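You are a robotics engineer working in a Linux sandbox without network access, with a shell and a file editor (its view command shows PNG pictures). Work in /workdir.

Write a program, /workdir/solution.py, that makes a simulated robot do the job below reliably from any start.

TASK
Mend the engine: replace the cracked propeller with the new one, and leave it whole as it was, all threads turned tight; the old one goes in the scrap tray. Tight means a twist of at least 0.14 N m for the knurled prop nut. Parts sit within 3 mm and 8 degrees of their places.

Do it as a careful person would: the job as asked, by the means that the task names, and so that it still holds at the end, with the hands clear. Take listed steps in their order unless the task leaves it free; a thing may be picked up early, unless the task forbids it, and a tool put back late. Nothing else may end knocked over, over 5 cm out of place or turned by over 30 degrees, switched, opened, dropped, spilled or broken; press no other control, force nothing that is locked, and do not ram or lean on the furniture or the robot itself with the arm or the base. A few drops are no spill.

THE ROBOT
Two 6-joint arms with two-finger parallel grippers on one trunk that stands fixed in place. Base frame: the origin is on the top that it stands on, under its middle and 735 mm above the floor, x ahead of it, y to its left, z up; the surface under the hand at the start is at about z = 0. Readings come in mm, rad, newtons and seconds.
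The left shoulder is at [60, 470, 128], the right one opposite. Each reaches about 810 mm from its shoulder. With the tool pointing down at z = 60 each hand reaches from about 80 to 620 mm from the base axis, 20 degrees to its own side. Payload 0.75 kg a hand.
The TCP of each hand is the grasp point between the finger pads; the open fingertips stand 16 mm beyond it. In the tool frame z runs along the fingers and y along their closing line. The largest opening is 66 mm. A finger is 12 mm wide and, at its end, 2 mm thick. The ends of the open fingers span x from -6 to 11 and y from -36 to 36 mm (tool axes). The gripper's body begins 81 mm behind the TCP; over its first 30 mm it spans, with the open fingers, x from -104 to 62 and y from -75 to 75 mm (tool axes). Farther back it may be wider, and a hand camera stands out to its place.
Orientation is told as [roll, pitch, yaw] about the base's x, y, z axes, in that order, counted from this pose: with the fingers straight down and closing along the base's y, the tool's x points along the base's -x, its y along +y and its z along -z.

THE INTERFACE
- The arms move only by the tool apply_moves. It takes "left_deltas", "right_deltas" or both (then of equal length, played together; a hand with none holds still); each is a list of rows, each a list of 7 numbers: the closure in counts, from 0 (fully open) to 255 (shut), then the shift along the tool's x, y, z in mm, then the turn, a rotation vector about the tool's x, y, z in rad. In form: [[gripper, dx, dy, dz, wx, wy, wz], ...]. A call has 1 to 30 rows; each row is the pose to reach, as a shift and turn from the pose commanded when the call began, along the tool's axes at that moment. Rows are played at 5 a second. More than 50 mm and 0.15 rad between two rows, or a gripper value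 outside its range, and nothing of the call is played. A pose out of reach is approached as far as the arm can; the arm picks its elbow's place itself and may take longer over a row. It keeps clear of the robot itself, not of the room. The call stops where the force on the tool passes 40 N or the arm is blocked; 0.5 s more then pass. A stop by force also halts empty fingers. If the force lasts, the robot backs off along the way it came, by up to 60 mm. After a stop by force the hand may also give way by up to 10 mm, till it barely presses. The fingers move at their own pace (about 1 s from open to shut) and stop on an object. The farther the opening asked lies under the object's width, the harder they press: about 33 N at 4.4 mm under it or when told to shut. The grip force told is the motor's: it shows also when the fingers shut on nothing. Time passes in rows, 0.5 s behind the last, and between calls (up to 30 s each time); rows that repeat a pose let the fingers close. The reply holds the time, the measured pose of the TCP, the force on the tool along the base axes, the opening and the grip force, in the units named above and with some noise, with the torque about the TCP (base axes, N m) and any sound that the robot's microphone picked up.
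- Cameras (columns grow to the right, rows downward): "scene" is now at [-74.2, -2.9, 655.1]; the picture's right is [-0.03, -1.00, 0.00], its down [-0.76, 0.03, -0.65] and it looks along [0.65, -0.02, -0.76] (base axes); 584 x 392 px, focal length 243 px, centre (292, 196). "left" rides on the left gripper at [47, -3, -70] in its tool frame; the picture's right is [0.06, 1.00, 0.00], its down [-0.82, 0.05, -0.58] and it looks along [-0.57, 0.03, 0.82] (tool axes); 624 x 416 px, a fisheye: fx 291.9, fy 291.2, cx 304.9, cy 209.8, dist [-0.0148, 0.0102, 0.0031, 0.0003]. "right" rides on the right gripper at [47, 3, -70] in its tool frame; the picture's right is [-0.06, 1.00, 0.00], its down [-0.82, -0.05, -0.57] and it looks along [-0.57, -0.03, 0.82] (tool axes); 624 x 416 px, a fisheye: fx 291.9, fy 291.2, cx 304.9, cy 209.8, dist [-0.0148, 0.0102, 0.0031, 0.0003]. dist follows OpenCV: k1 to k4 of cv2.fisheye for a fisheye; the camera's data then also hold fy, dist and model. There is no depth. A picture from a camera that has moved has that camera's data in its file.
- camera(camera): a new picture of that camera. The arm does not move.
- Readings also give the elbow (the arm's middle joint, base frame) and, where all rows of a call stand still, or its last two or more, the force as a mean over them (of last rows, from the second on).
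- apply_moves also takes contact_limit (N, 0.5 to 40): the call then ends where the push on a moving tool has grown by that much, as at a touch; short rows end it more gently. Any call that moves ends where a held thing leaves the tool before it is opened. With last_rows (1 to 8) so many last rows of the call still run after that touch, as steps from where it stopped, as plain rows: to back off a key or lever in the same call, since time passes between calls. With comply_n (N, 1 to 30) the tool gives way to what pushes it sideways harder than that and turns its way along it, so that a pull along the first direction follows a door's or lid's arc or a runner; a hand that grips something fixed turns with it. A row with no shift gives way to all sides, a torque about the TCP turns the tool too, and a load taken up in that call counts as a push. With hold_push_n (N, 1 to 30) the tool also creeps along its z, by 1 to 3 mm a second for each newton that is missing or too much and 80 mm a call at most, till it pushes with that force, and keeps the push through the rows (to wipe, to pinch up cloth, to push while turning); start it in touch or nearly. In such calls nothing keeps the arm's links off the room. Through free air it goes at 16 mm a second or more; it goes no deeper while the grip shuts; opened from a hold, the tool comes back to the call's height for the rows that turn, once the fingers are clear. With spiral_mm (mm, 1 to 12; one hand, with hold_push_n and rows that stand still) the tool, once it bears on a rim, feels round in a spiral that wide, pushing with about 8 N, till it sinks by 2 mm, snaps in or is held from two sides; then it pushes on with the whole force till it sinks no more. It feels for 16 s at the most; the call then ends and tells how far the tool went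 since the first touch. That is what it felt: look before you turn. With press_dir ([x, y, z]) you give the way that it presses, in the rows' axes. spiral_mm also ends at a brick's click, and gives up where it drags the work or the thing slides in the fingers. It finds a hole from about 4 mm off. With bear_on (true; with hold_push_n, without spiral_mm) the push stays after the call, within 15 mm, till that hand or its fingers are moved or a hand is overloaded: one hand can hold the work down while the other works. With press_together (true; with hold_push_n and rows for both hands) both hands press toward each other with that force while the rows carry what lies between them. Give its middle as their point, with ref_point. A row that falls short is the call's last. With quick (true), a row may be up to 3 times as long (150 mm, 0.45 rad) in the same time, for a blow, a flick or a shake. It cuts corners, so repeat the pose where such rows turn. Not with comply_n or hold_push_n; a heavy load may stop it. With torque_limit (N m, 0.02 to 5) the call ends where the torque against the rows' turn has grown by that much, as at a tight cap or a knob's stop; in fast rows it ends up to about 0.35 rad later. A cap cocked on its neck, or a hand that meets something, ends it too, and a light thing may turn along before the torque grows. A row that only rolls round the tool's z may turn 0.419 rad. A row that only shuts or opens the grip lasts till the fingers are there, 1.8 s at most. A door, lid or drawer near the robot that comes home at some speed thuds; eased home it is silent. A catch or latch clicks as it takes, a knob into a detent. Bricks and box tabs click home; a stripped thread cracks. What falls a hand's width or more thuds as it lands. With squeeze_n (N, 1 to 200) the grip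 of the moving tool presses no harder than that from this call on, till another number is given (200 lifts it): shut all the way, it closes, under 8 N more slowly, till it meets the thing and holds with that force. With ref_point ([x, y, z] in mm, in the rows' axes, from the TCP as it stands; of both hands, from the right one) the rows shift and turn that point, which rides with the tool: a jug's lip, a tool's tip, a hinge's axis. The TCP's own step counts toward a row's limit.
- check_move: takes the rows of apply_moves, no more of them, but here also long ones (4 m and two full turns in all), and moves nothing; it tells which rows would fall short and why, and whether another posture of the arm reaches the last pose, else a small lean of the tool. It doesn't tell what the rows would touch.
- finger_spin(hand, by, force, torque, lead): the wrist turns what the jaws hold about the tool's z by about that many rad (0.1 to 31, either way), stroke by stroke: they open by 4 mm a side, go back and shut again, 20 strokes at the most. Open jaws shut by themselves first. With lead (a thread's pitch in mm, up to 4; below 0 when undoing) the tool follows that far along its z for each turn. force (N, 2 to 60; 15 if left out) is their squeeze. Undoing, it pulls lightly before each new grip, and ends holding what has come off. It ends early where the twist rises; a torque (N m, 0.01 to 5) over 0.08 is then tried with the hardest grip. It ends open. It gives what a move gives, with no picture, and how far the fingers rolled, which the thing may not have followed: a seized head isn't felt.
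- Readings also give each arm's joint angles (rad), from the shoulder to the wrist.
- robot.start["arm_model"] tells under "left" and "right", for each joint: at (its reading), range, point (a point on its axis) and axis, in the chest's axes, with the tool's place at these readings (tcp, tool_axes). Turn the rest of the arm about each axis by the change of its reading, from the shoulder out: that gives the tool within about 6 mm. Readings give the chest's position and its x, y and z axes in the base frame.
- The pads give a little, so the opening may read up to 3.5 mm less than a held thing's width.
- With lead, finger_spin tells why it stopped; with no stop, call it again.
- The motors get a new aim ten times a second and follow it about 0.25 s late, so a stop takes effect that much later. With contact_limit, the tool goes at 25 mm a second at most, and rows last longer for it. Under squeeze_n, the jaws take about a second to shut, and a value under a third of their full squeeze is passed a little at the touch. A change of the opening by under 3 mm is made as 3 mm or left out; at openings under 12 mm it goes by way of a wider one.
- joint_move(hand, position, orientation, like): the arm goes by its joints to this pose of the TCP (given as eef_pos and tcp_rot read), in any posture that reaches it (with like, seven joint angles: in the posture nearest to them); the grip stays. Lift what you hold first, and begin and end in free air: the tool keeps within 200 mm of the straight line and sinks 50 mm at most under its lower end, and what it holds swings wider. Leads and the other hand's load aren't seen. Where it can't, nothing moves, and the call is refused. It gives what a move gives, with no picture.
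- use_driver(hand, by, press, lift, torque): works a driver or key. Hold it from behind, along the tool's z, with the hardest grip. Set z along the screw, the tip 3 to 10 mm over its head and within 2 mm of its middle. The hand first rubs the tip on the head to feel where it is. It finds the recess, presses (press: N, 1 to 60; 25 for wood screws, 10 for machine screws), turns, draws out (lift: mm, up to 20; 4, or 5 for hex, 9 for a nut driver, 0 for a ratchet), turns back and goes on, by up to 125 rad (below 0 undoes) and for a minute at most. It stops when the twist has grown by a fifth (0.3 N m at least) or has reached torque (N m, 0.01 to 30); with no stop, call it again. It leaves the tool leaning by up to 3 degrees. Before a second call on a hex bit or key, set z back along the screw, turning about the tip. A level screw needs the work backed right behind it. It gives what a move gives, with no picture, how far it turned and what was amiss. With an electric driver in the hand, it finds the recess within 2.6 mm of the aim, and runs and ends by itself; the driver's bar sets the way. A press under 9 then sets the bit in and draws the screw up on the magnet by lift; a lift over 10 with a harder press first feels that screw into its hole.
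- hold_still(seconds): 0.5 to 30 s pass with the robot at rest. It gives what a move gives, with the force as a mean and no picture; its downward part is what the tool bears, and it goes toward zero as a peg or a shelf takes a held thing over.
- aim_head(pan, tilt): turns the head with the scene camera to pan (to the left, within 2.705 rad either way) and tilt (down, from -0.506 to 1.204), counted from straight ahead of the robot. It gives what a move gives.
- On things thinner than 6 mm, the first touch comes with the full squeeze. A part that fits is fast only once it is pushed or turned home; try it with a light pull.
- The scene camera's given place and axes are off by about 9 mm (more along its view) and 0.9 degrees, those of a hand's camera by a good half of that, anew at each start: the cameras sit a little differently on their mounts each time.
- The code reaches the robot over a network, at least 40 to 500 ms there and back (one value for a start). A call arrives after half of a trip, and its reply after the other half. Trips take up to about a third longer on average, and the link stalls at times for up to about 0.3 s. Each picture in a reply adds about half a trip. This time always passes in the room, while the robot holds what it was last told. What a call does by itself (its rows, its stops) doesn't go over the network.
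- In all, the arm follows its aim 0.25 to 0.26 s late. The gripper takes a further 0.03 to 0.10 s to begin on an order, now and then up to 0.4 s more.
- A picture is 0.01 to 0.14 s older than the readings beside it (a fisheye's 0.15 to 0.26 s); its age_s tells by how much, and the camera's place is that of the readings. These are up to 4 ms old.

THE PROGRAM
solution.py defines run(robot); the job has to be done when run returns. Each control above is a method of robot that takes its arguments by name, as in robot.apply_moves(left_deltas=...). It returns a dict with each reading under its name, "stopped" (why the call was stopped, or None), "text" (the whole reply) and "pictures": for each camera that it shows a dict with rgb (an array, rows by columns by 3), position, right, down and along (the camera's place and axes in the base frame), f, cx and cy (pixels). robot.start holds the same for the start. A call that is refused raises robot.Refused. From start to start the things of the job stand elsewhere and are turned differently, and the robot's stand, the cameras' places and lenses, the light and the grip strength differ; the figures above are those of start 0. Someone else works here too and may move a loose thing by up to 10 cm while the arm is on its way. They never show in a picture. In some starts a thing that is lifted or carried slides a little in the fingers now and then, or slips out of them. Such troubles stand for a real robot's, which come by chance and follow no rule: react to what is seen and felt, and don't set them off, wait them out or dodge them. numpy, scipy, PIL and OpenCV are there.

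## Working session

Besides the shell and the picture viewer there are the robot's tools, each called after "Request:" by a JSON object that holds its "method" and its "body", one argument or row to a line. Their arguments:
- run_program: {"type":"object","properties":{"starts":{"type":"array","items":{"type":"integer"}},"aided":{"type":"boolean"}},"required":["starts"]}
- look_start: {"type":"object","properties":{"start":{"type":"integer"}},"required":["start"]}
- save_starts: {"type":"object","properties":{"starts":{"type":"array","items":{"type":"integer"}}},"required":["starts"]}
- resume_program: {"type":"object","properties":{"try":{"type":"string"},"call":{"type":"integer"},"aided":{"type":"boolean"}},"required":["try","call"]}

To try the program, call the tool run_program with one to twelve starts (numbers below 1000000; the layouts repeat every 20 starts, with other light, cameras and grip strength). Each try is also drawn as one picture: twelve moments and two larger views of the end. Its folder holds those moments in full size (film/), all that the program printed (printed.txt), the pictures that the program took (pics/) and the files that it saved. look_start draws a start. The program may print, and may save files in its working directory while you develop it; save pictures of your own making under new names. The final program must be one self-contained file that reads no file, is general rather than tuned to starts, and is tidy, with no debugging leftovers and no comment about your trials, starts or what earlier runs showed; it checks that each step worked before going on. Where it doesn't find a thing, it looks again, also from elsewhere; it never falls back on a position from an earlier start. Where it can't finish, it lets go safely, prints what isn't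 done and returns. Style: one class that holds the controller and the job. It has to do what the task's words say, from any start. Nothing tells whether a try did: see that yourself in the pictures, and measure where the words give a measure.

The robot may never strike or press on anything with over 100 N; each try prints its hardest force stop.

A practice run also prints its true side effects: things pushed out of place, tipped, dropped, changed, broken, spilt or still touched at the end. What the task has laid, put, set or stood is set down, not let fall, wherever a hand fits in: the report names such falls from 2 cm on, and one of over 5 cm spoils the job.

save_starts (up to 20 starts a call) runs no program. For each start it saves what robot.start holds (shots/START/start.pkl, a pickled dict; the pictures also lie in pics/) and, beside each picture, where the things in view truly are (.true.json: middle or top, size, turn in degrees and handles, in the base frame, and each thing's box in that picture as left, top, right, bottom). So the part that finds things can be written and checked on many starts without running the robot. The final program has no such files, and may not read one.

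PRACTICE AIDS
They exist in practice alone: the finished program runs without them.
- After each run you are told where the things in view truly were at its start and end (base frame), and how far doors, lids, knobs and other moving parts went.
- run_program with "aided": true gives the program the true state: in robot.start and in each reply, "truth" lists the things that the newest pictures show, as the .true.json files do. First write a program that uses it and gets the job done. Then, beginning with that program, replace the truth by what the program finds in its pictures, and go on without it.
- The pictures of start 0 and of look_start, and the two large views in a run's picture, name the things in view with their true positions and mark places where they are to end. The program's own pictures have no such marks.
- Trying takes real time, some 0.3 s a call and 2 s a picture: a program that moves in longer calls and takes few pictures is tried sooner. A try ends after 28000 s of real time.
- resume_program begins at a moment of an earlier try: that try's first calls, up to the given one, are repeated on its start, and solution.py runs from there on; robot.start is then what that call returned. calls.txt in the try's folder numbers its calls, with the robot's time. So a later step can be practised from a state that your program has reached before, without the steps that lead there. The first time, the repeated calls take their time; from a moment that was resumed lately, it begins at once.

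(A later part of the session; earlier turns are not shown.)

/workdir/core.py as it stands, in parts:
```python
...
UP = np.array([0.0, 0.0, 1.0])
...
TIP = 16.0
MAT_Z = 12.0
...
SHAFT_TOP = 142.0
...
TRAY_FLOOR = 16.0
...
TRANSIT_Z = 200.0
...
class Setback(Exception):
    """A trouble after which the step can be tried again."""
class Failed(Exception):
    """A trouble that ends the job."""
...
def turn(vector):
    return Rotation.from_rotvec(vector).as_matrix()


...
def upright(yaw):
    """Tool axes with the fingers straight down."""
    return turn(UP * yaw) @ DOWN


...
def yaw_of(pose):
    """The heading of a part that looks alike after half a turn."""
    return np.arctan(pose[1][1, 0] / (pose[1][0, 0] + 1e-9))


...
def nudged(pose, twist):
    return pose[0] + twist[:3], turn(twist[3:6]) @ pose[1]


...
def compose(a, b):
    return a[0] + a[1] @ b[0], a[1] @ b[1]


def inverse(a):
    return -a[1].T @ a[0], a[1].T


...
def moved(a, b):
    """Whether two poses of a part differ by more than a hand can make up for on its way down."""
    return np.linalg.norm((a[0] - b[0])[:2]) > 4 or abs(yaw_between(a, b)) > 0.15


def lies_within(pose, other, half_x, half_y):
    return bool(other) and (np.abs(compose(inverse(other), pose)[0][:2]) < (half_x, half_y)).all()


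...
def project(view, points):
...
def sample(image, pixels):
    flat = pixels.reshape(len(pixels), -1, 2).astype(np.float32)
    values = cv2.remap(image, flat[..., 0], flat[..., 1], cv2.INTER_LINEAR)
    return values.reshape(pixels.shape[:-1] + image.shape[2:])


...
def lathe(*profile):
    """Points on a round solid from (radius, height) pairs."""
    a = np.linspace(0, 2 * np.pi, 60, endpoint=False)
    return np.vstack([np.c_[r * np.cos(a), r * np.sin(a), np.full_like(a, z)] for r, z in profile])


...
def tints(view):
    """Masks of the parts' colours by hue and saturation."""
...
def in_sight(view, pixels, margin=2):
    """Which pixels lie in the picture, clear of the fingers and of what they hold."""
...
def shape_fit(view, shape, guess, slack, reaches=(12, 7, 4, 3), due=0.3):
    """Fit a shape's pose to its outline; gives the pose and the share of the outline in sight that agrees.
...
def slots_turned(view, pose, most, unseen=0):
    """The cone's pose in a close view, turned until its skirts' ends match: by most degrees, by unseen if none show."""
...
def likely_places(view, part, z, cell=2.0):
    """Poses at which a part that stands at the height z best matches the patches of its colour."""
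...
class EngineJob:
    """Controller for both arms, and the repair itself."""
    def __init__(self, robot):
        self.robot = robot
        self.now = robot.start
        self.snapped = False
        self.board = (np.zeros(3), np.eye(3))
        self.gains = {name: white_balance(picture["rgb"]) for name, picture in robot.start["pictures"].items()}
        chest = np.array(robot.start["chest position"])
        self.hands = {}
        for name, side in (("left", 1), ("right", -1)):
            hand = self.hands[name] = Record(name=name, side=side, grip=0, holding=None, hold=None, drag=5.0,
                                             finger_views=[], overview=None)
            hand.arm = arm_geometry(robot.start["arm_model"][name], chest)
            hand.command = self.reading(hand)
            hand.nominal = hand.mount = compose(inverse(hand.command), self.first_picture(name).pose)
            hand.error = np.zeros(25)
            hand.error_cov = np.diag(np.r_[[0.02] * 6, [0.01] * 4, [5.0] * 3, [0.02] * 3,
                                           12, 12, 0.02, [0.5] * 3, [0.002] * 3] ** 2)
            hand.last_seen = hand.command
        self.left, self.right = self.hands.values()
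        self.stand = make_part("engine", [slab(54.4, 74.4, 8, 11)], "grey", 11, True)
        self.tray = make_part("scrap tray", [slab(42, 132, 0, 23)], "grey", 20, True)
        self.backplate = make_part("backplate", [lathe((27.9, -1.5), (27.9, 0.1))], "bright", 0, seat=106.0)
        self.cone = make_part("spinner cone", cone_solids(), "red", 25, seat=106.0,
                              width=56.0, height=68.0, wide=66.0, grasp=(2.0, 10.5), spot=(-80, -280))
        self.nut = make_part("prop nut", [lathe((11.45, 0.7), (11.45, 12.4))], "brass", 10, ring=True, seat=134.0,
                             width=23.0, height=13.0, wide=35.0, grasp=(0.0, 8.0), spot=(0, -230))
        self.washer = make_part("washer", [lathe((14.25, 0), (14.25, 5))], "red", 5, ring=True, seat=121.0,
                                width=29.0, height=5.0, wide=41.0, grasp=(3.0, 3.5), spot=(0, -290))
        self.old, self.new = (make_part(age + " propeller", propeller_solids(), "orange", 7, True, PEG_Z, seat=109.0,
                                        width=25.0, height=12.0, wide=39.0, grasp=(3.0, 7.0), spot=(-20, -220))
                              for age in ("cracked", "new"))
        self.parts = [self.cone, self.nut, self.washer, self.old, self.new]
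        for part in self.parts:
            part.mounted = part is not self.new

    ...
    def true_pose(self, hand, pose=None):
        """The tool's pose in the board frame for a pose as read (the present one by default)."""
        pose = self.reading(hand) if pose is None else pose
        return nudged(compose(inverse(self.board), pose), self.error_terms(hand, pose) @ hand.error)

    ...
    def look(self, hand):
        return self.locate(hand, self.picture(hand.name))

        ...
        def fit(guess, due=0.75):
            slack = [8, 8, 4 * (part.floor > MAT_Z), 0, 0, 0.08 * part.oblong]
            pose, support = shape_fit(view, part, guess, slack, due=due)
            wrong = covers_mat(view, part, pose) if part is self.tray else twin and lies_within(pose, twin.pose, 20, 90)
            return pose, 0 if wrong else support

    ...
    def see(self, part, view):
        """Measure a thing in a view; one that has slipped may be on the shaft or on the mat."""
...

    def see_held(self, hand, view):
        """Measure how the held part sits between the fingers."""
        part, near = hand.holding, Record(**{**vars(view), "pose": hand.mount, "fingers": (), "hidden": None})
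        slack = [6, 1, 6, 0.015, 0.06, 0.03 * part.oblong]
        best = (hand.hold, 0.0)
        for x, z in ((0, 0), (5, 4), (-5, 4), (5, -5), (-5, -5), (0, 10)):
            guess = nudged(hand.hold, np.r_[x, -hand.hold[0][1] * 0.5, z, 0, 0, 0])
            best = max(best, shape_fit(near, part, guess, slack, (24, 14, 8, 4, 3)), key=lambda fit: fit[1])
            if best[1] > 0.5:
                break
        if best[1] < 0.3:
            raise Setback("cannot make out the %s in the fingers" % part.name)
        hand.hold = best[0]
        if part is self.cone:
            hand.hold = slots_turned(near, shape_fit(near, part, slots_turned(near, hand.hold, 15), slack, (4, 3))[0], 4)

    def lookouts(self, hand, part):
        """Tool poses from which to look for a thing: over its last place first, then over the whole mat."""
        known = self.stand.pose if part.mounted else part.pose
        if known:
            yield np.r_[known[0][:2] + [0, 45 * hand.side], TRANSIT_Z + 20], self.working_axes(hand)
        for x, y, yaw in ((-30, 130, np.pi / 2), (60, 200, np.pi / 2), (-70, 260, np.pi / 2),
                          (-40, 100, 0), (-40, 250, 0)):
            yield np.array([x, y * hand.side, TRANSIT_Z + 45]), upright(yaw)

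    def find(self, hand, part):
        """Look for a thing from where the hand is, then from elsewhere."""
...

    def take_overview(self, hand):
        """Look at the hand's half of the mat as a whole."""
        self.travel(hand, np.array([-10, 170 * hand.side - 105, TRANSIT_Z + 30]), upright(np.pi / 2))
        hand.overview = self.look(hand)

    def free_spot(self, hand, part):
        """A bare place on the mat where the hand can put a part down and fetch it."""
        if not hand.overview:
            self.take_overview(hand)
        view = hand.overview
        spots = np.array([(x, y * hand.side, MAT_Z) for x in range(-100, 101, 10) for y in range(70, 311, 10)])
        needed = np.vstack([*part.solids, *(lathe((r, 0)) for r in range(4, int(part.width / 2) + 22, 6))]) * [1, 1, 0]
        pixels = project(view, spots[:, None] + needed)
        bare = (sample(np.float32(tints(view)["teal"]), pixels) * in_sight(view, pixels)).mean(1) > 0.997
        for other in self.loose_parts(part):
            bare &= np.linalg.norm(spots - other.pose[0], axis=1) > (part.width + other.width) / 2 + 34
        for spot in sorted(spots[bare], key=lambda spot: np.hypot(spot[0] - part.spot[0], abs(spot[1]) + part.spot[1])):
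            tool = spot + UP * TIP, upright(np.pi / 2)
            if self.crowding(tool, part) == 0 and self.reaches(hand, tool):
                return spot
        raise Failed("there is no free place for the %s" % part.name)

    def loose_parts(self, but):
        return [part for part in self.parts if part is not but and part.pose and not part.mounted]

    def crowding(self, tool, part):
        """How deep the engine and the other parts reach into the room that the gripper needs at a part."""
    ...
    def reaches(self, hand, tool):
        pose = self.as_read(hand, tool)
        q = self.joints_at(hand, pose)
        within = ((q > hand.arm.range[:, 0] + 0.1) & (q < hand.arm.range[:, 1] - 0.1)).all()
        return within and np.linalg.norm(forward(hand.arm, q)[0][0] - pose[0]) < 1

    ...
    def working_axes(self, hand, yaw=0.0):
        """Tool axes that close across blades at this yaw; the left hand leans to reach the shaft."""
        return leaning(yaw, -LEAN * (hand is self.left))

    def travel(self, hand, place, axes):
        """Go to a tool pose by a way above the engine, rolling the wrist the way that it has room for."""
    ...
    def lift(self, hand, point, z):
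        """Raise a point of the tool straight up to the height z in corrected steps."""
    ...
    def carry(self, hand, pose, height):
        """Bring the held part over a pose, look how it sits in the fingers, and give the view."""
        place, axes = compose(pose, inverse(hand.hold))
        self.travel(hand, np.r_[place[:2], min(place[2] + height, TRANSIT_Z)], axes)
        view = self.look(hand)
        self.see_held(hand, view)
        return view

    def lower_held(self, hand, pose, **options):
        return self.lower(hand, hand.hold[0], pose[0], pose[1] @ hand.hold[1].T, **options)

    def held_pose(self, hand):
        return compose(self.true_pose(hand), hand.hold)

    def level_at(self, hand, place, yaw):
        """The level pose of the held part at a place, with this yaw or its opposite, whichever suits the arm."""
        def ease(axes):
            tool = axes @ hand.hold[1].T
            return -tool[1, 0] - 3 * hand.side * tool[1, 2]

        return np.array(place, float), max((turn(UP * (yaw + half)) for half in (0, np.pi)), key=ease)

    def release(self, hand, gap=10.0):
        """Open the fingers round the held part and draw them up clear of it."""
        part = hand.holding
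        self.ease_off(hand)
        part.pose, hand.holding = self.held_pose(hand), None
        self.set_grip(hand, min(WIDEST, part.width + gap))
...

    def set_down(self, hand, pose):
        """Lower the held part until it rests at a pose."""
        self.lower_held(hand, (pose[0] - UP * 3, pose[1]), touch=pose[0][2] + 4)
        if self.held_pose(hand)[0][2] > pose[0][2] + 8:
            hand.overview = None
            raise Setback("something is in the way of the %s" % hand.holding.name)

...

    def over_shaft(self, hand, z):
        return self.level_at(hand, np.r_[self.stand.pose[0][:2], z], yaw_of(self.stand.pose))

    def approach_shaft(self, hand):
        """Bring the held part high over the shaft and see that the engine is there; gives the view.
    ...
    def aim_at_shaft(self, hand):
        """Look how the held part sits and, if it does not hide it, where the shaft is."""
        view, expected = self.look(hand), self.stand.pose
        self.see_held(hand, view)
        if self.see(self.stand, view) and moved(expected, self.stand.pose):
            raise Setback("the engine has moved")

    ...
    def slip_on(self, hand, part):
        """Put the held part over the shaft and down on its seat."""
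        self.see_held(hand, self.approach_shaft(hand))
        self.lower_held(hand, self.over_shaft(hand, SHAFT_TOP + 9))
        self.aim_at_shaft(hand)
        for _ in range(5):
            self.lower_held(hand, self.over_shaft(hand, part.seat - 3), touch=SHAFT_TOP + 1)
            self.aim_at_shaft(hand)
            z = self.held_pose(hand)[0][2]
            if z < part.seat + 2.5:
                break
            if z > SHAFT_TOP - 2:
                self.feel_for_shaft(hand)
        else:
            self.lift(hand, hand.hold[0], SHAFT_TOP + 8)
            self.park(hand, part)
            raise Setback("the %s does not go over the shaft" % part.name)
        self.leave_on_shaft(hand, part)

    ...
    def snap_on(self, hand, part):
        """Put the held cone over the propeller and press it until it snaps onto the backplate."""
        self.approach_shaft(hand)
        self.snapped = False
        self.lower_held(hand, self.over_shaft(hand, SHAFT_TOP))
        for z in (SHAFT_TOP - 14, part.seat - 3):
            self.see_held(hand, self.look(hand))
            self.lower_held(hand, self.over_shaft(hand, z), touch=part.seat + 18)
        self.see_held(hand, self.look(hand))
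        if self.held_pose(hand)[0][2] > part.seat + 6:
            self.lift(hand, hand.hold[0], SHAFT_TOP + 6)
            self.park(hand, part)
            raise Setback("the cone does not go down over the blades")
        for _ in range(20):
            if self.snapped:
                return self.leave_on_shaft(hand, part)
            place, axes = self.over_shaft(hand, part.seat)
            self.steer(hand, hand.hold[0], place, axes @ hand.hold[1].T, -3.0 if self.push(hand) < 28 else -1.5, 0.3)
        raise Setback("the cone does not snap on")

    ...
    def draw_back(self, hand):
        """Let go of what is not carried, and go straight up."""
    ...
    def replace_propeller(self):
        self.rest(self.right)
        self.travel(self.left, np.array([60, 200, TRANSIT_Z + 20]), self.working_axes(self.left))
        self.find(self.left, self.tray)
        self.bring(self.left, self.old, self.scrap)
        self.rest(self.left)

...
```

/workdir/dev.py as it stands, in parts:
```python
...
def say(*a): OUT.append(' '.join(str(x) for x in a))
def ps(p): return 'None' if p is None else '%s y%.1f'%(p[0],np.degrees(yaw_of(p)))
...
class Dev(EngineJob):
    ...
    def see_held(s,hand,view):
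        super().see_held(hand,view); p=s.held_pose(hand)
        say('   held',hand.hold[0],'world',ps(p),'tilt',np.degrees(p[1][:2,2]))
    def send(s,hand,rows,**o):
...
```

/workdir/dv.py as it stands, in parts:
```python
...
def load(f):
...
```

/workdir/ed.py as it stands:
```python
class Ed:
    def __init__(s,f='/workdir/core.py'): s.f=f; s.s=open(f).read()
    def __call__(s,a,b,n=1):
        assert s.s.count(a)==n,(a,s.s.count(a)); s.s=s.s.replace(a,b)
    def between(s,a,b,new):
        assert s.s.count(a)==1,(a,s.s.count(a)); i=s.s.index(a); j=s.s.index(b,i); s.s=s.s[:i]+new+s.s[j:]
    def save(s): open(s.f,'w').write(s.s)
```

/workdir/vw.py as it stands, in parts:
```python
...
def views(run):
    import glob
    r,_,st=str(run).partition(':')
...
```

View /tmp/m.png

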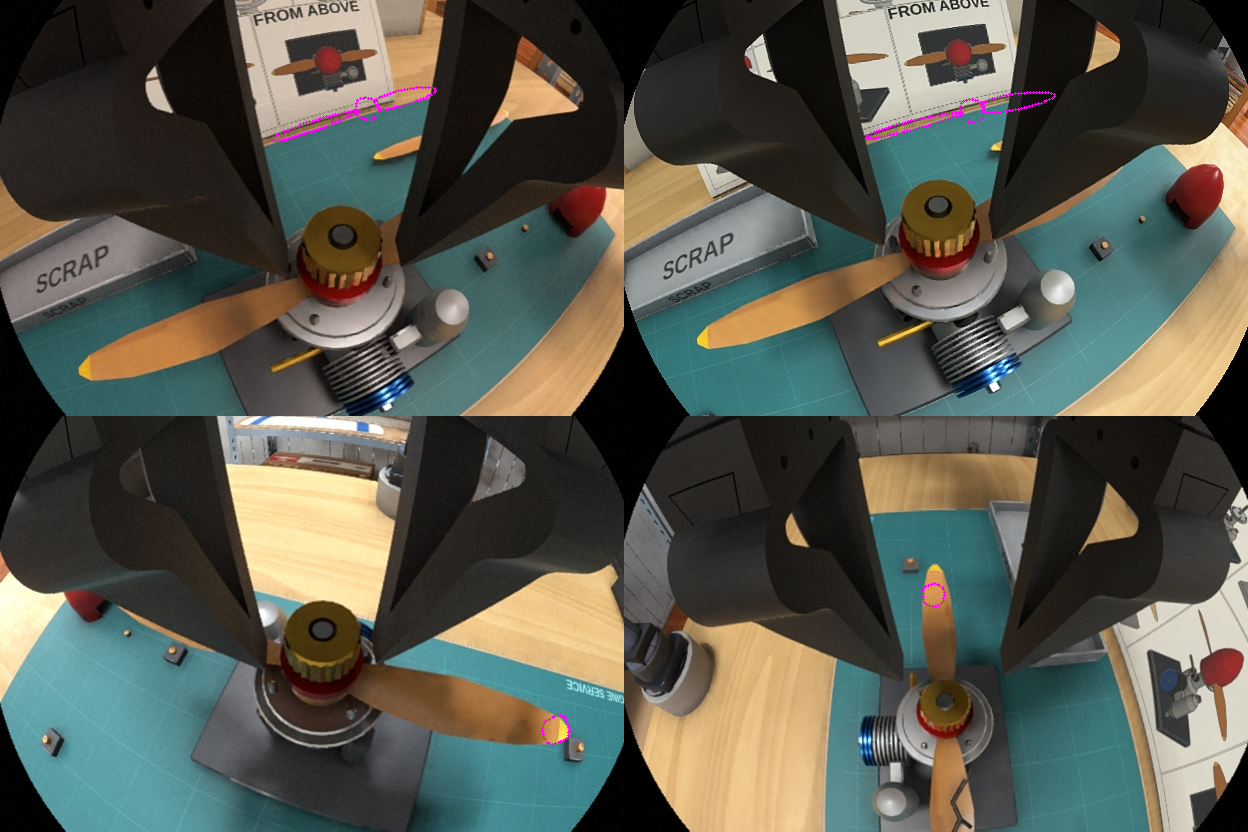

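```bash
cd /workdir; python - <<'E'
import sys; sys.path.insert(0,'/workdir')
from ed import Ed
rep=Ed()
rep.between('''        pose, support = fit(part.pose, 0.3) if part.pose else (None, 0)''','''    def see(self, part, view):''','''        pose, support = fit(part.pose, 0.3) if part.pose else (None, 0)
        if support < 0.5:
            pose, support = max(map(fit, likely_places(view, part, part.floor)), key=lambda f: f[1], default=(None, 0))
            if support < 0.65:
                return False
        part.pose = pose
        return True

''')
rep.save()
E
time python fp.py 24 "scrap tray,new propeller,spinner cone,washer,prop nut" 3
```

```text
scrap tray found 29 wrong 2
    024_start20 2 [ 93.5 203.1  12. ] y0.1 [ 88. 206.  12.   1.   0.]
    024_start23 2 [ 93.2 203.   12. ] y-0.1 [ 86. 206.  12.   1.   0.]
new propeller found 34 wrong 0
spinner cone found 70 wrong 0
washer found 13 wrong 0
prop nut found 35 wrong 0
real	2m29.365s
user	4m23.875s
sys	0m6.381s
```

```bash
cd /workdir; python - <<'E'
import sys; sys.path.insert(0,'/workdir')
from ed import Ed
rep=Ed()
rep('''        for name, side in (("left", 1), ("right", -1)):
            hand = self.hands[name] = Record(name=name, side=side, grip=0, holding=None, hold=None, drag=5.0,
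                                             finger_views=[], overview=None)''','''        for name, side, outlook in (("left", 1, (60, 200)), ("right", -1, (-10, -275))):
            hand = self.hands[name] = Record(name=name, side=side, grip=0, holding=None, hold=None, drag=5.0,
                                             finger_views=[], outlook=outlook, overview=None)''')
rep.between('''    def see_held(self, hand, view):''','''    def lookouts(self''','''    def see_held(self, hand, view):
        """Measure how the held part sits between the fingers; false if that cannot be made out."""
        part, near = hand.holding, Record(**{**vars(view), "pose": hand.mount, "fingers": (), "hidden": None})
        slack = [6, 1, 6, 0.015, 0.06, 0.03 * part.oblong]
        best = (hand.hold, 0.0)
        for tilt, (x, z) in product((0, 0.3, -0.3), ((0, 0), (5, 4), (-5, 4), (5, -5), (-5, -5), (0, 10))):
            guess = nudged(hand.hold, np.r_[x, -hand.hold[0][1] * 0.5, z, 0, tilt, 0])
            best = max(best, shape_fit(near, part, guess, slack, (24, 14, 8, 4, 3)), key=lambda fit: fit[1])
            if best[1] > (0.35 if tilt else 0.5):
                break
        if best[1] < 0.3:
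            return False
        hand.hold = best[0]
        if part is self.cone:
            refined = shape_fit(near, part, slots_turned(near, hand.hold, 15), slack, (4, 3))[0]
            hand.hold = slots_turned(near, refined, 4)
        return True

''')
rep.between('''    def take_overview(self, hand):''','''    def loose_parts(self''','''    def take_overview(self, hand):
        """Look at the hand's half of the mat as a whole."""
        self.travel(hand, np.r_[hand.outlook, TRANSIT_Z + 25], self.working_axes(hand))
        hand.overview = self.look(hand)

    def free_spot(self, hand, part):
        """The barest place on the mat where the hand can put a part down and fetch it."""
        view = hand.overview
        spots = np.array([(x, y * hand.side, MAT_Z) for x in range(-110, 111, 10) for y in range(70, 311, 10)])
        needed = np.vstack([*part.solids, *(lathe((r, 0)) for r in range(4, int(part.width / 2) + 22, 6))]) * [1, 1, 0]
        pixels = project(view, spots[:, None] + needed)
        covered = 1 - (sample(np.float32(tints(view)["teal"]), pixels) * in_sight(view, pixels)).mean(1)
        cost = 2e4 * np.maximum(covered - 0.003, 0) + np.hypot(*(spots[:, :2] - part.spot * np.r_[1, hand.side]).T)
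        for other in self.loose_parts(part):
            gaps = np.abs(spots - other.pose[0])[:, :2] - [0, 100 * (part.oblong + other.oblong)]
            cost += 1e4 * (np.linalg.norm(np.maximum(gaps, 0), axis=1) < (part.width + other.width) / 2 + 34)
        for spot in spots[cost.argsort()]:
            tool = spot + UP * TIP, upright(np.pi / 2)
            if self.crowding(tool, part) == 0 and self.reaches(hand, tool):
                return spot
        raise Failed("there is no free place for the %s" % part.name)

''')
rep("spot=(-80, -280)","spot=(-80, 280)"); rep("spot=(0, -230)","spot=(0, 230)"); rep("spot=(0, -290)","spot=(0, 290)"); rep("spot=(-20, -220)","spot=(-10, 220)")
rep('''        """Bring the held part over a pose, look how it sits in the fingers, and give the view."""
        place, axes = compose(pose, inverse(hand.hold))
        self.travel(hand, np.r_[place[:2], min(place[2] + height, TRANSIT_Z)], axes)
        view = self.look(hand)
        self.see_held(hand, view)
        return view
''','''        """Bring the held part to a height over a pose."""
        place, axes = compose(pose, inverse(hand.hold))
        self.travel(hand, np.r_[place[:2], min(place[2] + height, TRANSIT_Z)], axes)
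''')
rep.between('''    def set_down(self, hand, pose):''','''    def over_shaft(self''','''    def set_down(self, hand, pose, doubt=0):
        """Lower the held part until it rests at a pose, or by up to doubt above it."""
        self.lower_held(hand, (pose[0] - UP * 3, pose[1]), touch=pose[0][2] + 4 + doubt)
        if self.held_pose(hand)[0][2] > pose[0][2] + 8 + doubt:
            name = hand.holding.name
            self.draw_back(hand)
            self.take_overview(hand)
            raise Setback("something is in the way of the %s" % name)

    def park(self, hand, part):
        """Put the held part down on the mat."""
        spot = self.free_spot(hand, part)
        self.carry(hand, self.level_at(hand, spot, 0), 40)
        seen = self.see_held(hand, self.look(hand))
        self.set_down(hand, self.level_at(hand, spot, 0), 0 if seen else 25)
        self.release(hand)
        part.pose = np.r_[part.pose[0][:2], MAT_Z], turn(UP * yaw_of(part.pose))
        self.find(hand, part)

    def start_over(self, hand, trouble):
        """Park the held part, so that the next attempt grips it anew."""
        part = hand.holding
        self.draw_back(hand)
        self.park(hand, part)
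        raise Setback("the %s %s" % (part.name, trouble))

    def check_held(self, hand, view):
        if not self.see_held(hand, view):
            self.start_over(hand, "cannot be made out in the fingers")

    def scrap(self, hand, part):
        def in_tray():
            return self.level_at(hand, np.r_[self.tray.pose[0][:2], TRAY_FLOOR], yaw_of(self.tray.pose))

        for _ in range(4):
            expected = self.tray.pose
            self.carry(hand, in_tray(), 110)
            self.check_held(hand, self.look(hand))
            self.find(hand, self.tray)
            if np.linalg.norm((self.held_pose(hand)[0] - self.tray.pose[0])[:2]) < 22 and not moved(expected, self.tray.pose):
                break
        else:
            raise Setback("cannot get over the tray")
        self.set_down(hand, in_tray())
        self.release(hand, 7)
        self.lift(hand, UP * TIP, 70)
        self.find(hand, part)
        if not lies_within(part.pose, self.tray.pose, 35, 60):
            raise Setback("the %s is not in the tray" % part.name)

''')
rep('''        view, expected = self.look(hand), self.stand.pose
        self.see_held(hand, view)
''','''        view, expected = self.look(hand), self.stand.pose
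        self.check_held(hand, view)
''')
rep("self.see_held(hand, self.approach_shaft(hand))","self.check_held(hand, self.approach_shaft(hand))")
rep('''            self.lift(hand, hand.hold[0], SHAFT_TOP + 8)
            self.park(hand, part)
            raise Setback("the %s does not go over the shaft" % part.name)
''','''            self.start_over(hand, "does not go over the shaft")
''')
rep('''            self.see_held(hand, self.look(hand))
            self.lower_held(hand, self.over_shaft(hand, z), touch=part.seat + 18)
        self.see_held(hand, self.look(hand))
        if self.held_pose(hand)[0][2] > part.seat + 6:
            self.lift(hand, hand.hold[0], SHAFT_TOP + 6)
            self.park(hand, part)
            raise Setback("the cone does not go down over the blades")
''','''            self.check_held(hand, self.look(hand))
            self.lower_held(hand, self.over_shaft(hand, z), touch=part.seat + 18)
        self.check_held(hand, self.look(hand))
        if self.held_pose(hand)[0][2] > part.seat + 6:
            self.start_over(hand, "does not go down over the blades")
''')
rep('''        self.travel(self.left, np.array([60, 200, TRANSIT_Z + 20]), self.working_axes(self.left))
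        self.find(self.left, self.tray)
''','''        if not self.left.holding:
            self.take_overview(self.left)
            self.find(self.left, self.tray)
''')
rep.save()
rep=Ed('/workdir/dev.py')
rep('''        super().see_held(hand,view); p=s.held_pose(hand)
        say('   held',hand.hold[0],'world',ps(p),'tilt',np.degrees(p[1][:2,2]))''','''        r=super().see_held(hand,view); p=s.held_pose(hand)
        say('   held',hand.hold[0],'world',ps(p),'tilt',np.degrees(p[1][:2,2]),'' if r else 'UNSEEN'); return r''')
rep.save()
E
grep -n "def draw_back" -A 12 core.py
cat > spots.py <<'E'
from vw import *
import glob
for d in sorted(glob.glob('runs/024_*'))[:12:2]:
    V=pickle.load(open(d+'/views.pkl','rb')); S=pickle.load(open(d+'/s5.pkl','rb')) if glob.glob(d+'/s5.pkl') else None
    if not S: continue
    J=EngineJob.__new__(EngineJob); J.__dict__.update(S)
    for p,y in ((J.cone,280),(J.nut,230),(J.washer,290),(J.old,220),(J.new,220)): p.spot=(p.spot[0] if not p.oblong else -10,y)
    J.right.overview.hidden=None; J.left.overview=V[26]; V[26].hidden=None
    o=[J.free_spot(J.right,J.new)[:2],J.free_spot(J.left,J.old)[:2]]
    J.old.pose=None
    for p in (J.cone,J.nut,J.washer): p.pose=None
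    for p in (J.cone,J.nut,J.washer): s=J.free_spot(J.right,p); p.pose=(s,np.eye(3)); o.append(s[:2])
    print(d[5:],*o)
E
python spots.py
```

```text
1264:    def draw_back(self, hand):
1265-        """Let go of what is not carried, and go straight up."""
1266-        self.ease_off(hand)
1267-        if hand.grip == 255 and not hand.holding:
1268-            self.set_grip(hand, min(WIDEST, self.opening(hand) + 12))
1269-        if self.true_pose(hand)[0][2] < TRANSIT_Z - 20:
1270-            self.lift(hand, np.zeros(3), min(self.true_pose(hand)[0][2] + 30, TRANSIT_Z - 20))
1271-            here, axes = self.true_pose(hand)
1272-            self.move(hand, np.r_[here[:2], TRANSIT_Z], axes)
1273-
1274-    # ------------------------------------------------------------ the nut
1275-
1276-    def twist(self, hand):
024_start17 [ 110. -240.] [100. 120.] [ -80. -280.] [   0. -240.] [   0. -300.]
024_start19 [ 110. -310.] [  0. 220.] [ -80. -280.] [   0. -240.] [   0. -300.]
024_start21 [ 110. -240.] [110. 100.] [ -80. -280.] [   0. -240.] [   0. -300.]
024_start26 [ 110. -230.] [-10. 220.] [ -80. -280.] [   0. -240.] [   0. -300.]
024_start30 [ 110. -230.] [-10. 220.] [ -80. -280.] [   0. -240.] [   0. -300.]
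```

```bash
cd /workdir; python - <<'E'
import sys; sys.path.insert(0,'/workdir')
from ed import Ed
rep=Ed()
rep('''        spots = np.array([(x, y * hand.side, MAT_Z) for x in range(-110, 111, 10) for y in range(70, 311, 10)])
''','''        spots = np.array([(x, y * hand.side, MAT_Z) for x in range(-110, 111, 10)
                          for y in range(70, 231 if part.oblong else 311, 10)])
''')
rep("min(self.true_pose(hand)[0][2] + 30, TRANSIT_Z - 20)","min(self.true_pose(hand)[0][2] + 40, TRANSIT_Z - 20)")
rep('''            if np.linalg.norm((self.held_pose(hand)[0] - self.tray.pose[0])[:2]) < 22 and not moved(expected, self.tray.pose):
''','''            if lies_within(self.held_pose(hand), self.tray.pose, 20, 20) and not moved(expected, self.tray.pose):
''')
rep.save()
rep=Ed('/workdir/spots.py')
rep("J.left.overview=V[26]; V[26].hidden=None","J.left.overview=[v for v in V if v.hand=='left'][1]; J.left.overview.hidden=None")
rep.save()
E
python spots.py;  python reg.py 23,24 "scrap tray,new propeller,cracked propeller,spinner cone,washer,prop nut"
```

```text
024_start17 [ 110. -230.] [-10. 220.] [ -80. -280.] [   0. -240.] [   0. -300.]
024_start19 [ 110. -220.] [-10. 230.] [ -80. -280.] [   0. -240.] [   0. -300.]
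024_start21 [ 110. -230.] [-10. 220.] [ -80. -280.] [   0. -240.] [   0. -300.]
024_start26 [ 110. -230.] [-10. 220.] [ -80. -280.] [   0. -240.] [   0. -300.]
024_start30 [ 110. -230.] [-10. 220.] [ -80. -280.] [   0. -240.] [   0. -300.]
('cracked propeller', 'None', False, False, False) 5
('cracked propeller', 'None', True, True, False) 49
('new propeller', 'None', False, False, False) 11
('new propeller', 'None', False, True, False) 15
('new propeller', 'None', True, True, False) 93
('prop nut', 'None', True, False, False) 134
('prop nut', 'None', True, True, False) 531
('prop nut', 'None', True, True, True) 2
('scrap tray', 'None', False, False, False) 4
('scrap tray', 'None', True, False, False) 1
('scrap tray', 'None', True, True, True) 23
('scrap tray', 'cracked propeller', False, False, False) 6
('scrap tray', 'cracked propeller', False, True, True) 1
('scrap tray', 'cracked propeller', True, True, True) 34
('spinner cone', 'None', False, False, False) 29
('spinner cone', 'None', True, False, False) 1
('spinner cone', 'None', True, True, False) 145
('washer', 'None', True, True, False) 117
```

```bash
cd /workdir; python - <<'E'
import pickle,numpy as np
from collections import Counter
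O=pickle.load(open('/tmp/reg.pkl','rb'))
print(Counter((o[0][:3],o[1],o[3]) for o in O if o[5] and not o[6]))
print([(o[0],o[1],o[2],o[3]) for o in O if o[5] and not o[6] and o[3]!='prop nut'])
print([(o[0],o[1],o[2],round(o[7],1)) for o in O if o[7]>1 and o[3]=='prop nut'])
E
```

```text
Counter({('023', 's9', 'prop nut'): 134, ('023', 's10', 'spinner cone'): 1, ('024', 's4', 'scrap tray'): 1})
[('023_start16', 's10', 67, 'spinner cone'), ('024_start36', 's4', 30, 'scrap tray')]
[('023_start9', 's2', 11, np.float64(1.2)), ('024_start27', 's2', 10, np.float64(1.1))]
```

```bash
cd /workdir; cp core.py core_v5.py; python -c "import core"
```

```text
(no output)
```

Request:
{"method": "run_program", "body": {
  "starts": [152,136,131,132,138,156,122,135,103,117,140,149],
  "aided": true
}}

```text
start 152: the program ran to its end; ended at 1153 s after 776 calls; force stops 0; side effects: none; picture: runs/028_start152/film.png
truly, at the start (base frame, mm): engine stand middle [282.0, -81.0, 77.0], turned -89.0 degrees; new propeller middle [397.0, -300.0, 26.0], turned -89.0 degrees; spinner cone middle [284.0, -81.0, 140.0], turned -89.0 degrees; cracked propeller middle [284.0, -81.0, 115.0], turned -89.0 degrees; scrap tray top [412.0, 125.0, 16.0], turned -89.0 degrees; teal project board middle [324.0, -81.0, 14.0], turned -89.0 degrees; scrap tray middle [412.0, 125.0, 23.0], turned -89.0 degrees; engine leaflet middle [593.0, -70.0, 133.0], turned -90.0 degrees
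truly, at the end (base frame, mm): engine stand middle [281.0, -84.0, 77.0], turned -89.0 degrees; new propeller middle [283.0, -84.0, 115.0], turned -89.0 degrees; spinner cone middle [283.0, -84.0, 140.0], turned -89.0 degrees; cracked propeller middle [410.0, 127.0, 22.0], turned -88.0 degrees; scrap tray top [407.0, 128.0, 16.0], turned -88.0 degrees; scrap tray middle [407.0, 128.0, 23.0], turned -88.0 degrees; teal project board middle [325.0, -81.0, 14.0], turned -89.0 degrees; engine leaflet middle [593.0, -70.0, 133.0], turned -90.0 degrees
Trying again: the prop nut has been moved
The engine is mended.

start 136: the program ran to its end; ended at 964 s after 745 calls; force stops 0; side effects: none; picture: runs/028_start136/film.png
truly, at the start (base frame, mm): engine stand middle [328.0, -20.0, 77.0], turned -90.0 degrees; new propeller middle [440.0, -240.0, 26.0], turned -90.0 degrees; spinner cone middle [330.0, -20.0, 140.0], turned -90.0 degrees; cracked propeller middle [330.0, -20.0, 115.0], turned -90.0 degrees; scrap tray top [460.0, 185.0, 16.0], turned -90.0 degrees; scrap tray middle [460.0, 185.0, 23.0], turned -90.0 degrees; teal project board middle [370.0, -20.0, 14.0], turned -90.0 degrees; engine leaflet middle [640.0, -28.0, 133.0], turned -92.0 degrees
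truly, at the end (base frame, mm): engine stand middle [323.0, -29.0, 77.0], turned -92.0 degrees; new propeller middle [325.0, -29.0, 115.0], turned -91.0 degrees; spinner cone middle [325.0, -29.0, 140.0], turned -92.0 degrees; cracked propeller middle [458.0, 185.0, 22.0], turned -89.0 degrees; scrap tray top [455.0, 188.0, 16.0], turned -90.0 degrees; scrap tray middle [455.0, 188.0, 23.0], turned -90.0 degrees; teal project board middle [370.0, -20.0, 14.0], turned -90.0 degrees; engine leaflet middle [640.0, -28.0, 133.0], turned -92.0 degrees
The engine is mended.

start 131: the program ran to its end; ended at 1099 s after 823 calls; force stops 0; side effects: none; picture: runs/028_start131/film.png
truly, at the start (base frame, mm): engine stand middle [328.0, -70.0, 77.0], turned -90.0 degrees; new propeller middle [440.0, -290.0, 26.0], turned -90.0 degrees; spinner cone middle [330.0, -70.0, 140.0], turned -90.0 degrees; cracked propeller middle [330.0, -70.0, 115.0], turned -90.0 degrees; scrap tray top [460.0, 135.0, 16.0], turned -90.0 degrees; drone prop middle [410.0, 664.0, 219.0], turned 1.0 degrees; carbon arm middle [541.0, 635.0, 218.0], turned 4.0 degrees; teal project board middle [370.0, -70.0, 14.0], turned -90.0 degrees; engine leaflet middle [638.0, -63.0, 133.0], turned -91.0 degrees; scrap tray middle [460.0, 135.0, 23.0], turned -90.0 degrees
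truly, at the end (base frame, mm): engine stand middle [324.0, -76.0, 77.0], turned -90.0 degrees; new propeller middle [326.0, -77.0, 115.0], turned -90.0 degrees; spinner cone middle [326.0, -76.0, 140.0], turned -90.0 degrees; cracked propeller middle [460.0, 133.0, 22.0], turned -90.0 degrees; scrap tray top [458.0, 136.0, 16.0], turned -90.0 degrees; scrap tray middle [458.0, 136.0, 23.0], turned -90.0 degrees; teal project board middle [370.0, -70.0, 14.0], turned -90.0 degrees; engine leaflet middle [638.0, -63.0, 133.0], turned -91.0 degrees
Trying again: the prop nut has been moved
The engine is mended.

start 132: the program ran to its end; ended at 1048 s after 784 calls; force stops 0; side effects: none; picture: runs/028_start132/film.png
truly, at the start (base frame, mm): engine stand middle [282.0, -81.0, 77.0], turned -89.0 degrees; new propeller middle [397.0, -300.0, 26.0], turned -89.0 degrees; spinner cone middle [284.0, -81.0, 140.0], turned -89.0 degrees; cracked propeller middle [284.0, -81.0, 115.0], turned -89.0 degrees; scrap tray top [412.0, 125.0, 16.0], turned -89.0 degrees; carbon arm middle [491.0, 635.0, 218.0], turned 4.0 degrees; drone prop middle [360.0, 664.0, 219.0], turned 1.0 degrees; drone prop middle [246.0, 659.0, 219.0], turned -7.0 degrees; teal project board middle [324.0, -81.0, 14.0], turned -89.0 degrees; engine leaflet middle [593.0, -70.0, 133.0], turned -90.0 degrees; scrap tray middle [412.0, 125.0, 23.0], turned -89.0 degrees
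truly, at the end (base frame, mm): engine stand middle [280.0, -85.0, 77.0], turned -89.0 degrees; new propeller middle [282.0, -86.0, 115.0], turned -88.0 degrees; spinner cone middle [282.0, -85.0, 140.0], turned -89.0 degrees; cracked propeller middle [415.0, 127.0, 22.0], turned -89.0 degrees; scrap tray top [414.0, 127.0, 16.0], turned -89.0 degrees; scrap tray middle [414.0, 127.0, 23.0], turned -89.0 degrees; teal project board middle [324.0, -81.0, 14.0], turned -89.0 degrees; engine leaflet middle [593.0, -70.0, 133.0], turned -90.0 degrees
The engine is mended.

start 138: the program ran to its end; ended at 1138 s after 750 calls; force stops 0; side effects: none; picture: runs/028_start138/film.png
truly, at the start (base frame, mm): engine stand middle [328.0, -20.0, 77.0], turned -90.0 degrees; new propeller middle [440.0, -240.0, 26.0], turned -90.0 degrees; spinner cone middle [330.0, -20.0, 140.0], turned -90.0 degrees; cracked propeller middle [330.0, -20.0, 115.0], turned -90.0 degrees; scrap tray top [460.0, 185.0, 16.0], turned -90.0 degrees; scrap tray middle [460.0, 185.0, 23.0], turned -90.0 degrees; teal project board middle [370.0, -20.0, 14.0], turned -90.0 degrees; engine leaflet middle [643.0, -20.0, 133.0], turned -90.0 degrees
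truly, at the end (base frame, mm): engine stand middle [327.0, -26.0, 77.0], turned -92.0 degrees; new propeller middle [329.0, -26.0, 115.0], turned -91.0 degrees; spinner cone middle [329.0, -26.0, 140.0], turned -91.0 degrees; cracked propeller middle [459.0, 185.0, 22.0], turned -89.0 degrees; scrap tray top [458.0, 186.0, 16.0], turned -90.0 degrees; scrap tray middle [458.0, 186.0, 23.0], turned -90.0 degrees; teal project board middle [370.0, -20.0, 14.0], turned -90.0 degrees; engine leaflet middle [643.0, -20.0, 133.0], turned -90.0 degrees
The engine is mended.

start 156: the program ran to its end; ended at 1050 s after 764 calls; force stops 0; side effects: none; picture: runs/028_start156/film.png
truly, at the start (base frame, mm): engine stand middle [328.0, -20.0, 77.0], turned -90.0 degrees; new propeller middle [440.0, -240.0, 26.0], turned -90.0 degrees; spinner cone middle [330.0, -20.0, 140.0], turned -90.0 degrees; cracked propeller middle [330.0, -20.0, 115.0], turned -90.0 degrees; scrap tray top [460.0, 185.0, 16.0], turned -90.0 degrees; scrap tray middle [460.0, 185.0, 23.0], turned -90.0 degrees; teal project board middle [370.0, -20.0, 14.0], turned -90.0 degrees; engine leaflet middle [640.0, -28.0, 133.0], turned -92.0 degrees
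truly, at the end (base frame, mm): engine stand middle [326.0, -24.0, 77.0], turned -90.0 degrees; new propeller middle [328.0, -24.0, 115.0], turned -90.0 degrees; spinner cone middle [328.0, -24.0, 140.0], turned -90.0 degrees; cracked propeller middle [457.0, 185.0, 22.0], turned -89.0 degrees; scrap tray top [454.0, 186.0, 16.0], turned -90.0 degrees; scrap tray middle [454.0, 186.0, 23.0], turned -90.0 degrees; teal project board middle [370.0, -20.0, 14.0], turned -90.0 degrees; engine leaflet middle [640.0, -28.0, 133.0], turned -92.0 degrees
The engine is mended.

start 122: the program ran to its end; ended at 914 s after 745 calls; force stops 0; side effects: none; picture: runs/028_start122/film.png
truly, at the start (base frame, mm): engine stand middle [328.0, -70.0, 77.0], turned -90.0 degrees; new propeller middle [440.0, -290.0, 26.0], turned -90.0 degrees; spinner cone middle [330.0, -70.0, 140.0], turned -90.0 degrees; cracked propeller middle [330.0, -70.0, 115.0], turned -90.0 degrees; scrap tray top [460.0, 135.0, 16.0], turned -90.0 degrees; scrap tray middle [460.0, 135.0, 23.0], turned -90.0 degrees; teal project board middle [370.0, -70.0, 14.0], turned -90.0 degrees; engine leaflet middle [644.0, -190.0, 133.0], turned -89.0 degrees
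truly, at the end (base frame, mm): engine stand middle [326.0, -72.0, 77.0], turned -90.0 degrees; new propeller middle [329.0, -73.0, 115.0], turned -90.0 degrees; spinner cone middle [328.0, -72.0, 140.0], turned -90.0 degrees; cracked propeller middle [461.0, 137.0, 22.0], turned -89.0 degrees; scrap tray top [460.0, 136.0, 16.0], turned -89.0 degrees; scrap tray middle [460.0, 136.0, 23.0], turned -89.0 degrees; teal project board middle [370.0, -70.0, 14.0], turned -90.0 degrees; engine leaflet middle [644.0, -190.0, 133.0], turned -89.0 degrees
The engine is mended.

start 135: the program ran to its end; ended at 981 s after 744 calls; force stops 0; side effects: none; picture: runs/028_start135/film.png
truly, at the start (base frame, mm): engine stand middle [328.0, -70.0, 77.0], turned -90.0 degrees; new propeller middle [440.0, -290.0, 26.0], turned -90.0 degrees; spinner cone middle [330.0, -70.0, 140.0], turned -90.0 degrees; cracked propeller middle [330.0, -70.0, 115.0], turned -90.0 degrees; scrap tray top [460.0, 135.0, 16.0], turned -90.0 degrees; drone prop middle [410.0, 664.0, 219.0], turned 1.0 degrees; carbon arm middle [541.0, 635.0, 218.0], turned 4.0 degrees; teal project board middle [370.0, -70.0, 14.0], turned -90.0 degrees; scrap tray middle [460.0, 135.0, 23.0], turned -90.0 degrees; engine leaflet middle [640.0, -34.0, 133.0], turned -92.0 degrees
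truly, at the end (base frame, mm): engine stand middle [326.0, -74.0, 77.0], turned -91.0 degrees; new propeller middle [328.0, -75.0, 115.0], turned -91.0 degrees; spinner cone middle [328.0, -74.0, 140.0], turned -92.0 degrees; cracked propeller middle [458.0, 135.0, 22.0], turned -89.0 degrees; scrap tray top [454.0, 137.0, 16.0], turned -90.0 degrees; scrap tray middle [454.0, 137.0, 23.0], turned -90.0 degrees; teal project board middle [370.0, -70.0, 14.0], turned -90.0 degrees; engine leaflet middle [640.0, -34.0, 133.0], turned -92.0 degrees
The engine is mended.

start 103: the program ran to its end; ended at 991 s after 749 calls; force stops 0; side effects: none; picture: runs/028_start103/film.png
truly, at the start (base frame, mm): engine stand middle [332.0, -56.0, 77.0], turned -89.0 degrees; new propeller middle [448.0, -274.0, 26.0], turned -89.0 degrees; spinner cone middle [334.0, -56.0, 140.0], turned -89.0 degrees; cracked propeller middle [334.0, -56.0, 115.0], turned -89.0 degrees; scrap tray top [460.0, 151.0, 16.0], turned -89.0 degrees; teal project board middle [374.0, -55.0, 14.0], turned -89.0 degrees; scrap tray middle [460.0, 151.0, 23.0], turned -89.0 degrees; engine leaflet middle [643.0, -70.0, 133.0], turned -90.0 degrees
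truly, at the end (base frame, mm): engine stand middle [330.0, -57.0, 77.0], turned -89.0 degrees; new propeller middle [333.0, -57.0, 115.0], turned -88.0 degrees; spinner cone middle [332.0, -57.0, 140.0], turned -89.0 degrees; cracked propeller middle [461.0, 153.0, 22.0], turned -89.0 degrees; scrap tray top [461.0, 152.0, 16.0], turned -90.0 degrees; scrap tray middle [461.0, 152.0, 23.0], turned -90.0 degrees; teal project board middle [374.0, -55.0, 14.0], turned -89.0 degrees; engine leaflet middle [643.0, -70.0, 133.0], turned -90.0 degrees; drone prop middle [296.0, 659.0, 219.0], turned -7.0 degrees; drone prop middle [410.0, 664.0, 219.0], turned 1.0 degrees
The engine is mended.

start 117: the program ran to its end; ended at 1057 s after 743 calls; force stops 0; side effects: none; picture: runs/028_start117/film.png
truly, at the start (base frame, mm): engine stand middle [328.0, -70.0, 77.0], turned -90.0 degrees; new propeller middle [440.0, -290.0, 26.0], turned -90.0 degrees; spinner cone middle [330.0, -70.0, 140.0], turned -90.0 degrees; cracked propeller middle [330.0, -70.0, 115.0], turned -90.0 degrees; scrap tray top [460.0, 135.0, 16.0], turned -90.0 degrees; teal project board middle [370.0, -70.0, 14.0], turned -90.0 degrees; scrap tray middle [460.0, 135.0, 23.0], turned -90.0 degrees; engine leaflet middle [634.0, -71.0, 133.0], turned -90.0 degrees
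truly, at the end (base frame, mm): engine stand middle [325.0, -75.0, 77.0], turned -91.0 degrees; new propeller middle [327.0, -75.0, 115.0], turned -90.0 degrees; spinner cone middle [327.0, -75.0, 140.0], turned -90.0 degrees; cracked propeller middle [460.0, 134.0, 22.0], turned -90.0 degrees; scrap tray top [458.0, 136.0, 16.0], turned -90.0 degrees; scrap tray middle [458.0, 136.0, 23.0], turned -90.0 degrees; teal project board middle [370.0, -70.0, 14.0], turned -90.0 degrees; engine leaflet middle [634.0, -71.0, 133.0], turned -90.0 degrees
The engine is mended.

start 140: the program ran to its end; ended at 1065 s after 755 calls; force stops 0; side effects: none; picture: runs/028_start140/film.png
truly, at the start (base frame, mm): engine stand middle [327.0, -10.0, 77.0], turned -89.0 degrees; new propeller middle [442.0, -229.0, 26.0], turned -89.0 degrees; spinner cone middle [329.0, -10.0, 140.0], turned -89.0 degrees; cracked propeller middle [329.0, -10.0, 115.0], turned -89.0 degrees; scrap tray top [457.0, 196.0, 16.0], turned -89.0 degrees; teal project board middle [369.0, -10.0, 14.0], turned -89.0 degrees; scrap tray middle [457.0, 196.0, 23.0], turned -89.0 degrees; engine leaflet middle [646.0, -109.0, 133.0], turned -90.0 degrees
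truly, at the end (base frame, mm): engine stand middle [323.0, -18.0, 77.0], turned -92.0 degrees; new propeller middle [326.0, -18.0, 115.0], turned -92.0 degrees; spinner cone middle [325.0, -18.0, 140.0], turned -92.0 degrees; cracked propeller middle [454.0, 196.0, 22.0], turned -89.0 degrees; scrap tray top [452.0, 197.0, 16.0], turned -89.0 degrees; scrap tray middle [452.0, 197.0, 23.0], turned -89.0 degrees; teal project board middle [369.0, -10.0, 14.0], turned -89.0 degrees; engine leaflet middle [646.0, -109.0, 133.0], turned -90.0 degrees; drone prop middle [296.0, 709.0, 219.0], turned -7.0 degrees
The engine is mended.

start 149: the program ran to its end; ended at 941 s after 724 calls; force stops 0; side effects: none; picture: runs/028_start149/film.png
truly, at the start (base frame, mm): engine stand middle [329.0, -20.0, 77.0], turned -89.0 degrees; new propeller middle [445.0, -238.0, 26.0], turned -89.0 degrees; spinner cone middle [331.0, -20.0, 140.0], turned -89.0 degrees; cracked propeller middle [331.0, -20.0, 115.0], turned -89.0 degrees; scrap tray top [457.0, 187.0, 16.0], turned -89.0 degrees; scrap tray middle [457.0, 187.0, 23.0], turned -89.0 degrees; teal project board middle [371.0, -20.0, 14.0], turned -89.0 degrees; engine leaflet middle [643.0, -20.0, 133.0], turned -90.0 degrees
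truly, at the end (base frame, mm): engine stand middle [326.0, -25.0, 77.0], turned -90.0 degrees; new propeller middle [328.0, -25.0, 115.0], turned -90.0 degrees; spinner cone middle [328.0, -25.0, 140.0], turned -89.0 degrees; cracked propeller middle [457.0, 187.0, 22.0], turned -89.0 degrees; scrap tray top [456.0, 187.0, 16.0], turned -89.0 degrees; scrap tray middle [456.0, 187.0, 23.0], turned -89.0 degrees; teal project board middle [371.0, -20.0, 14.0], turned -89.0 degrees; engine leaflet middle [643.0, -20.0, 133.0], turned -90.0 degrees
The engine is mended.
```

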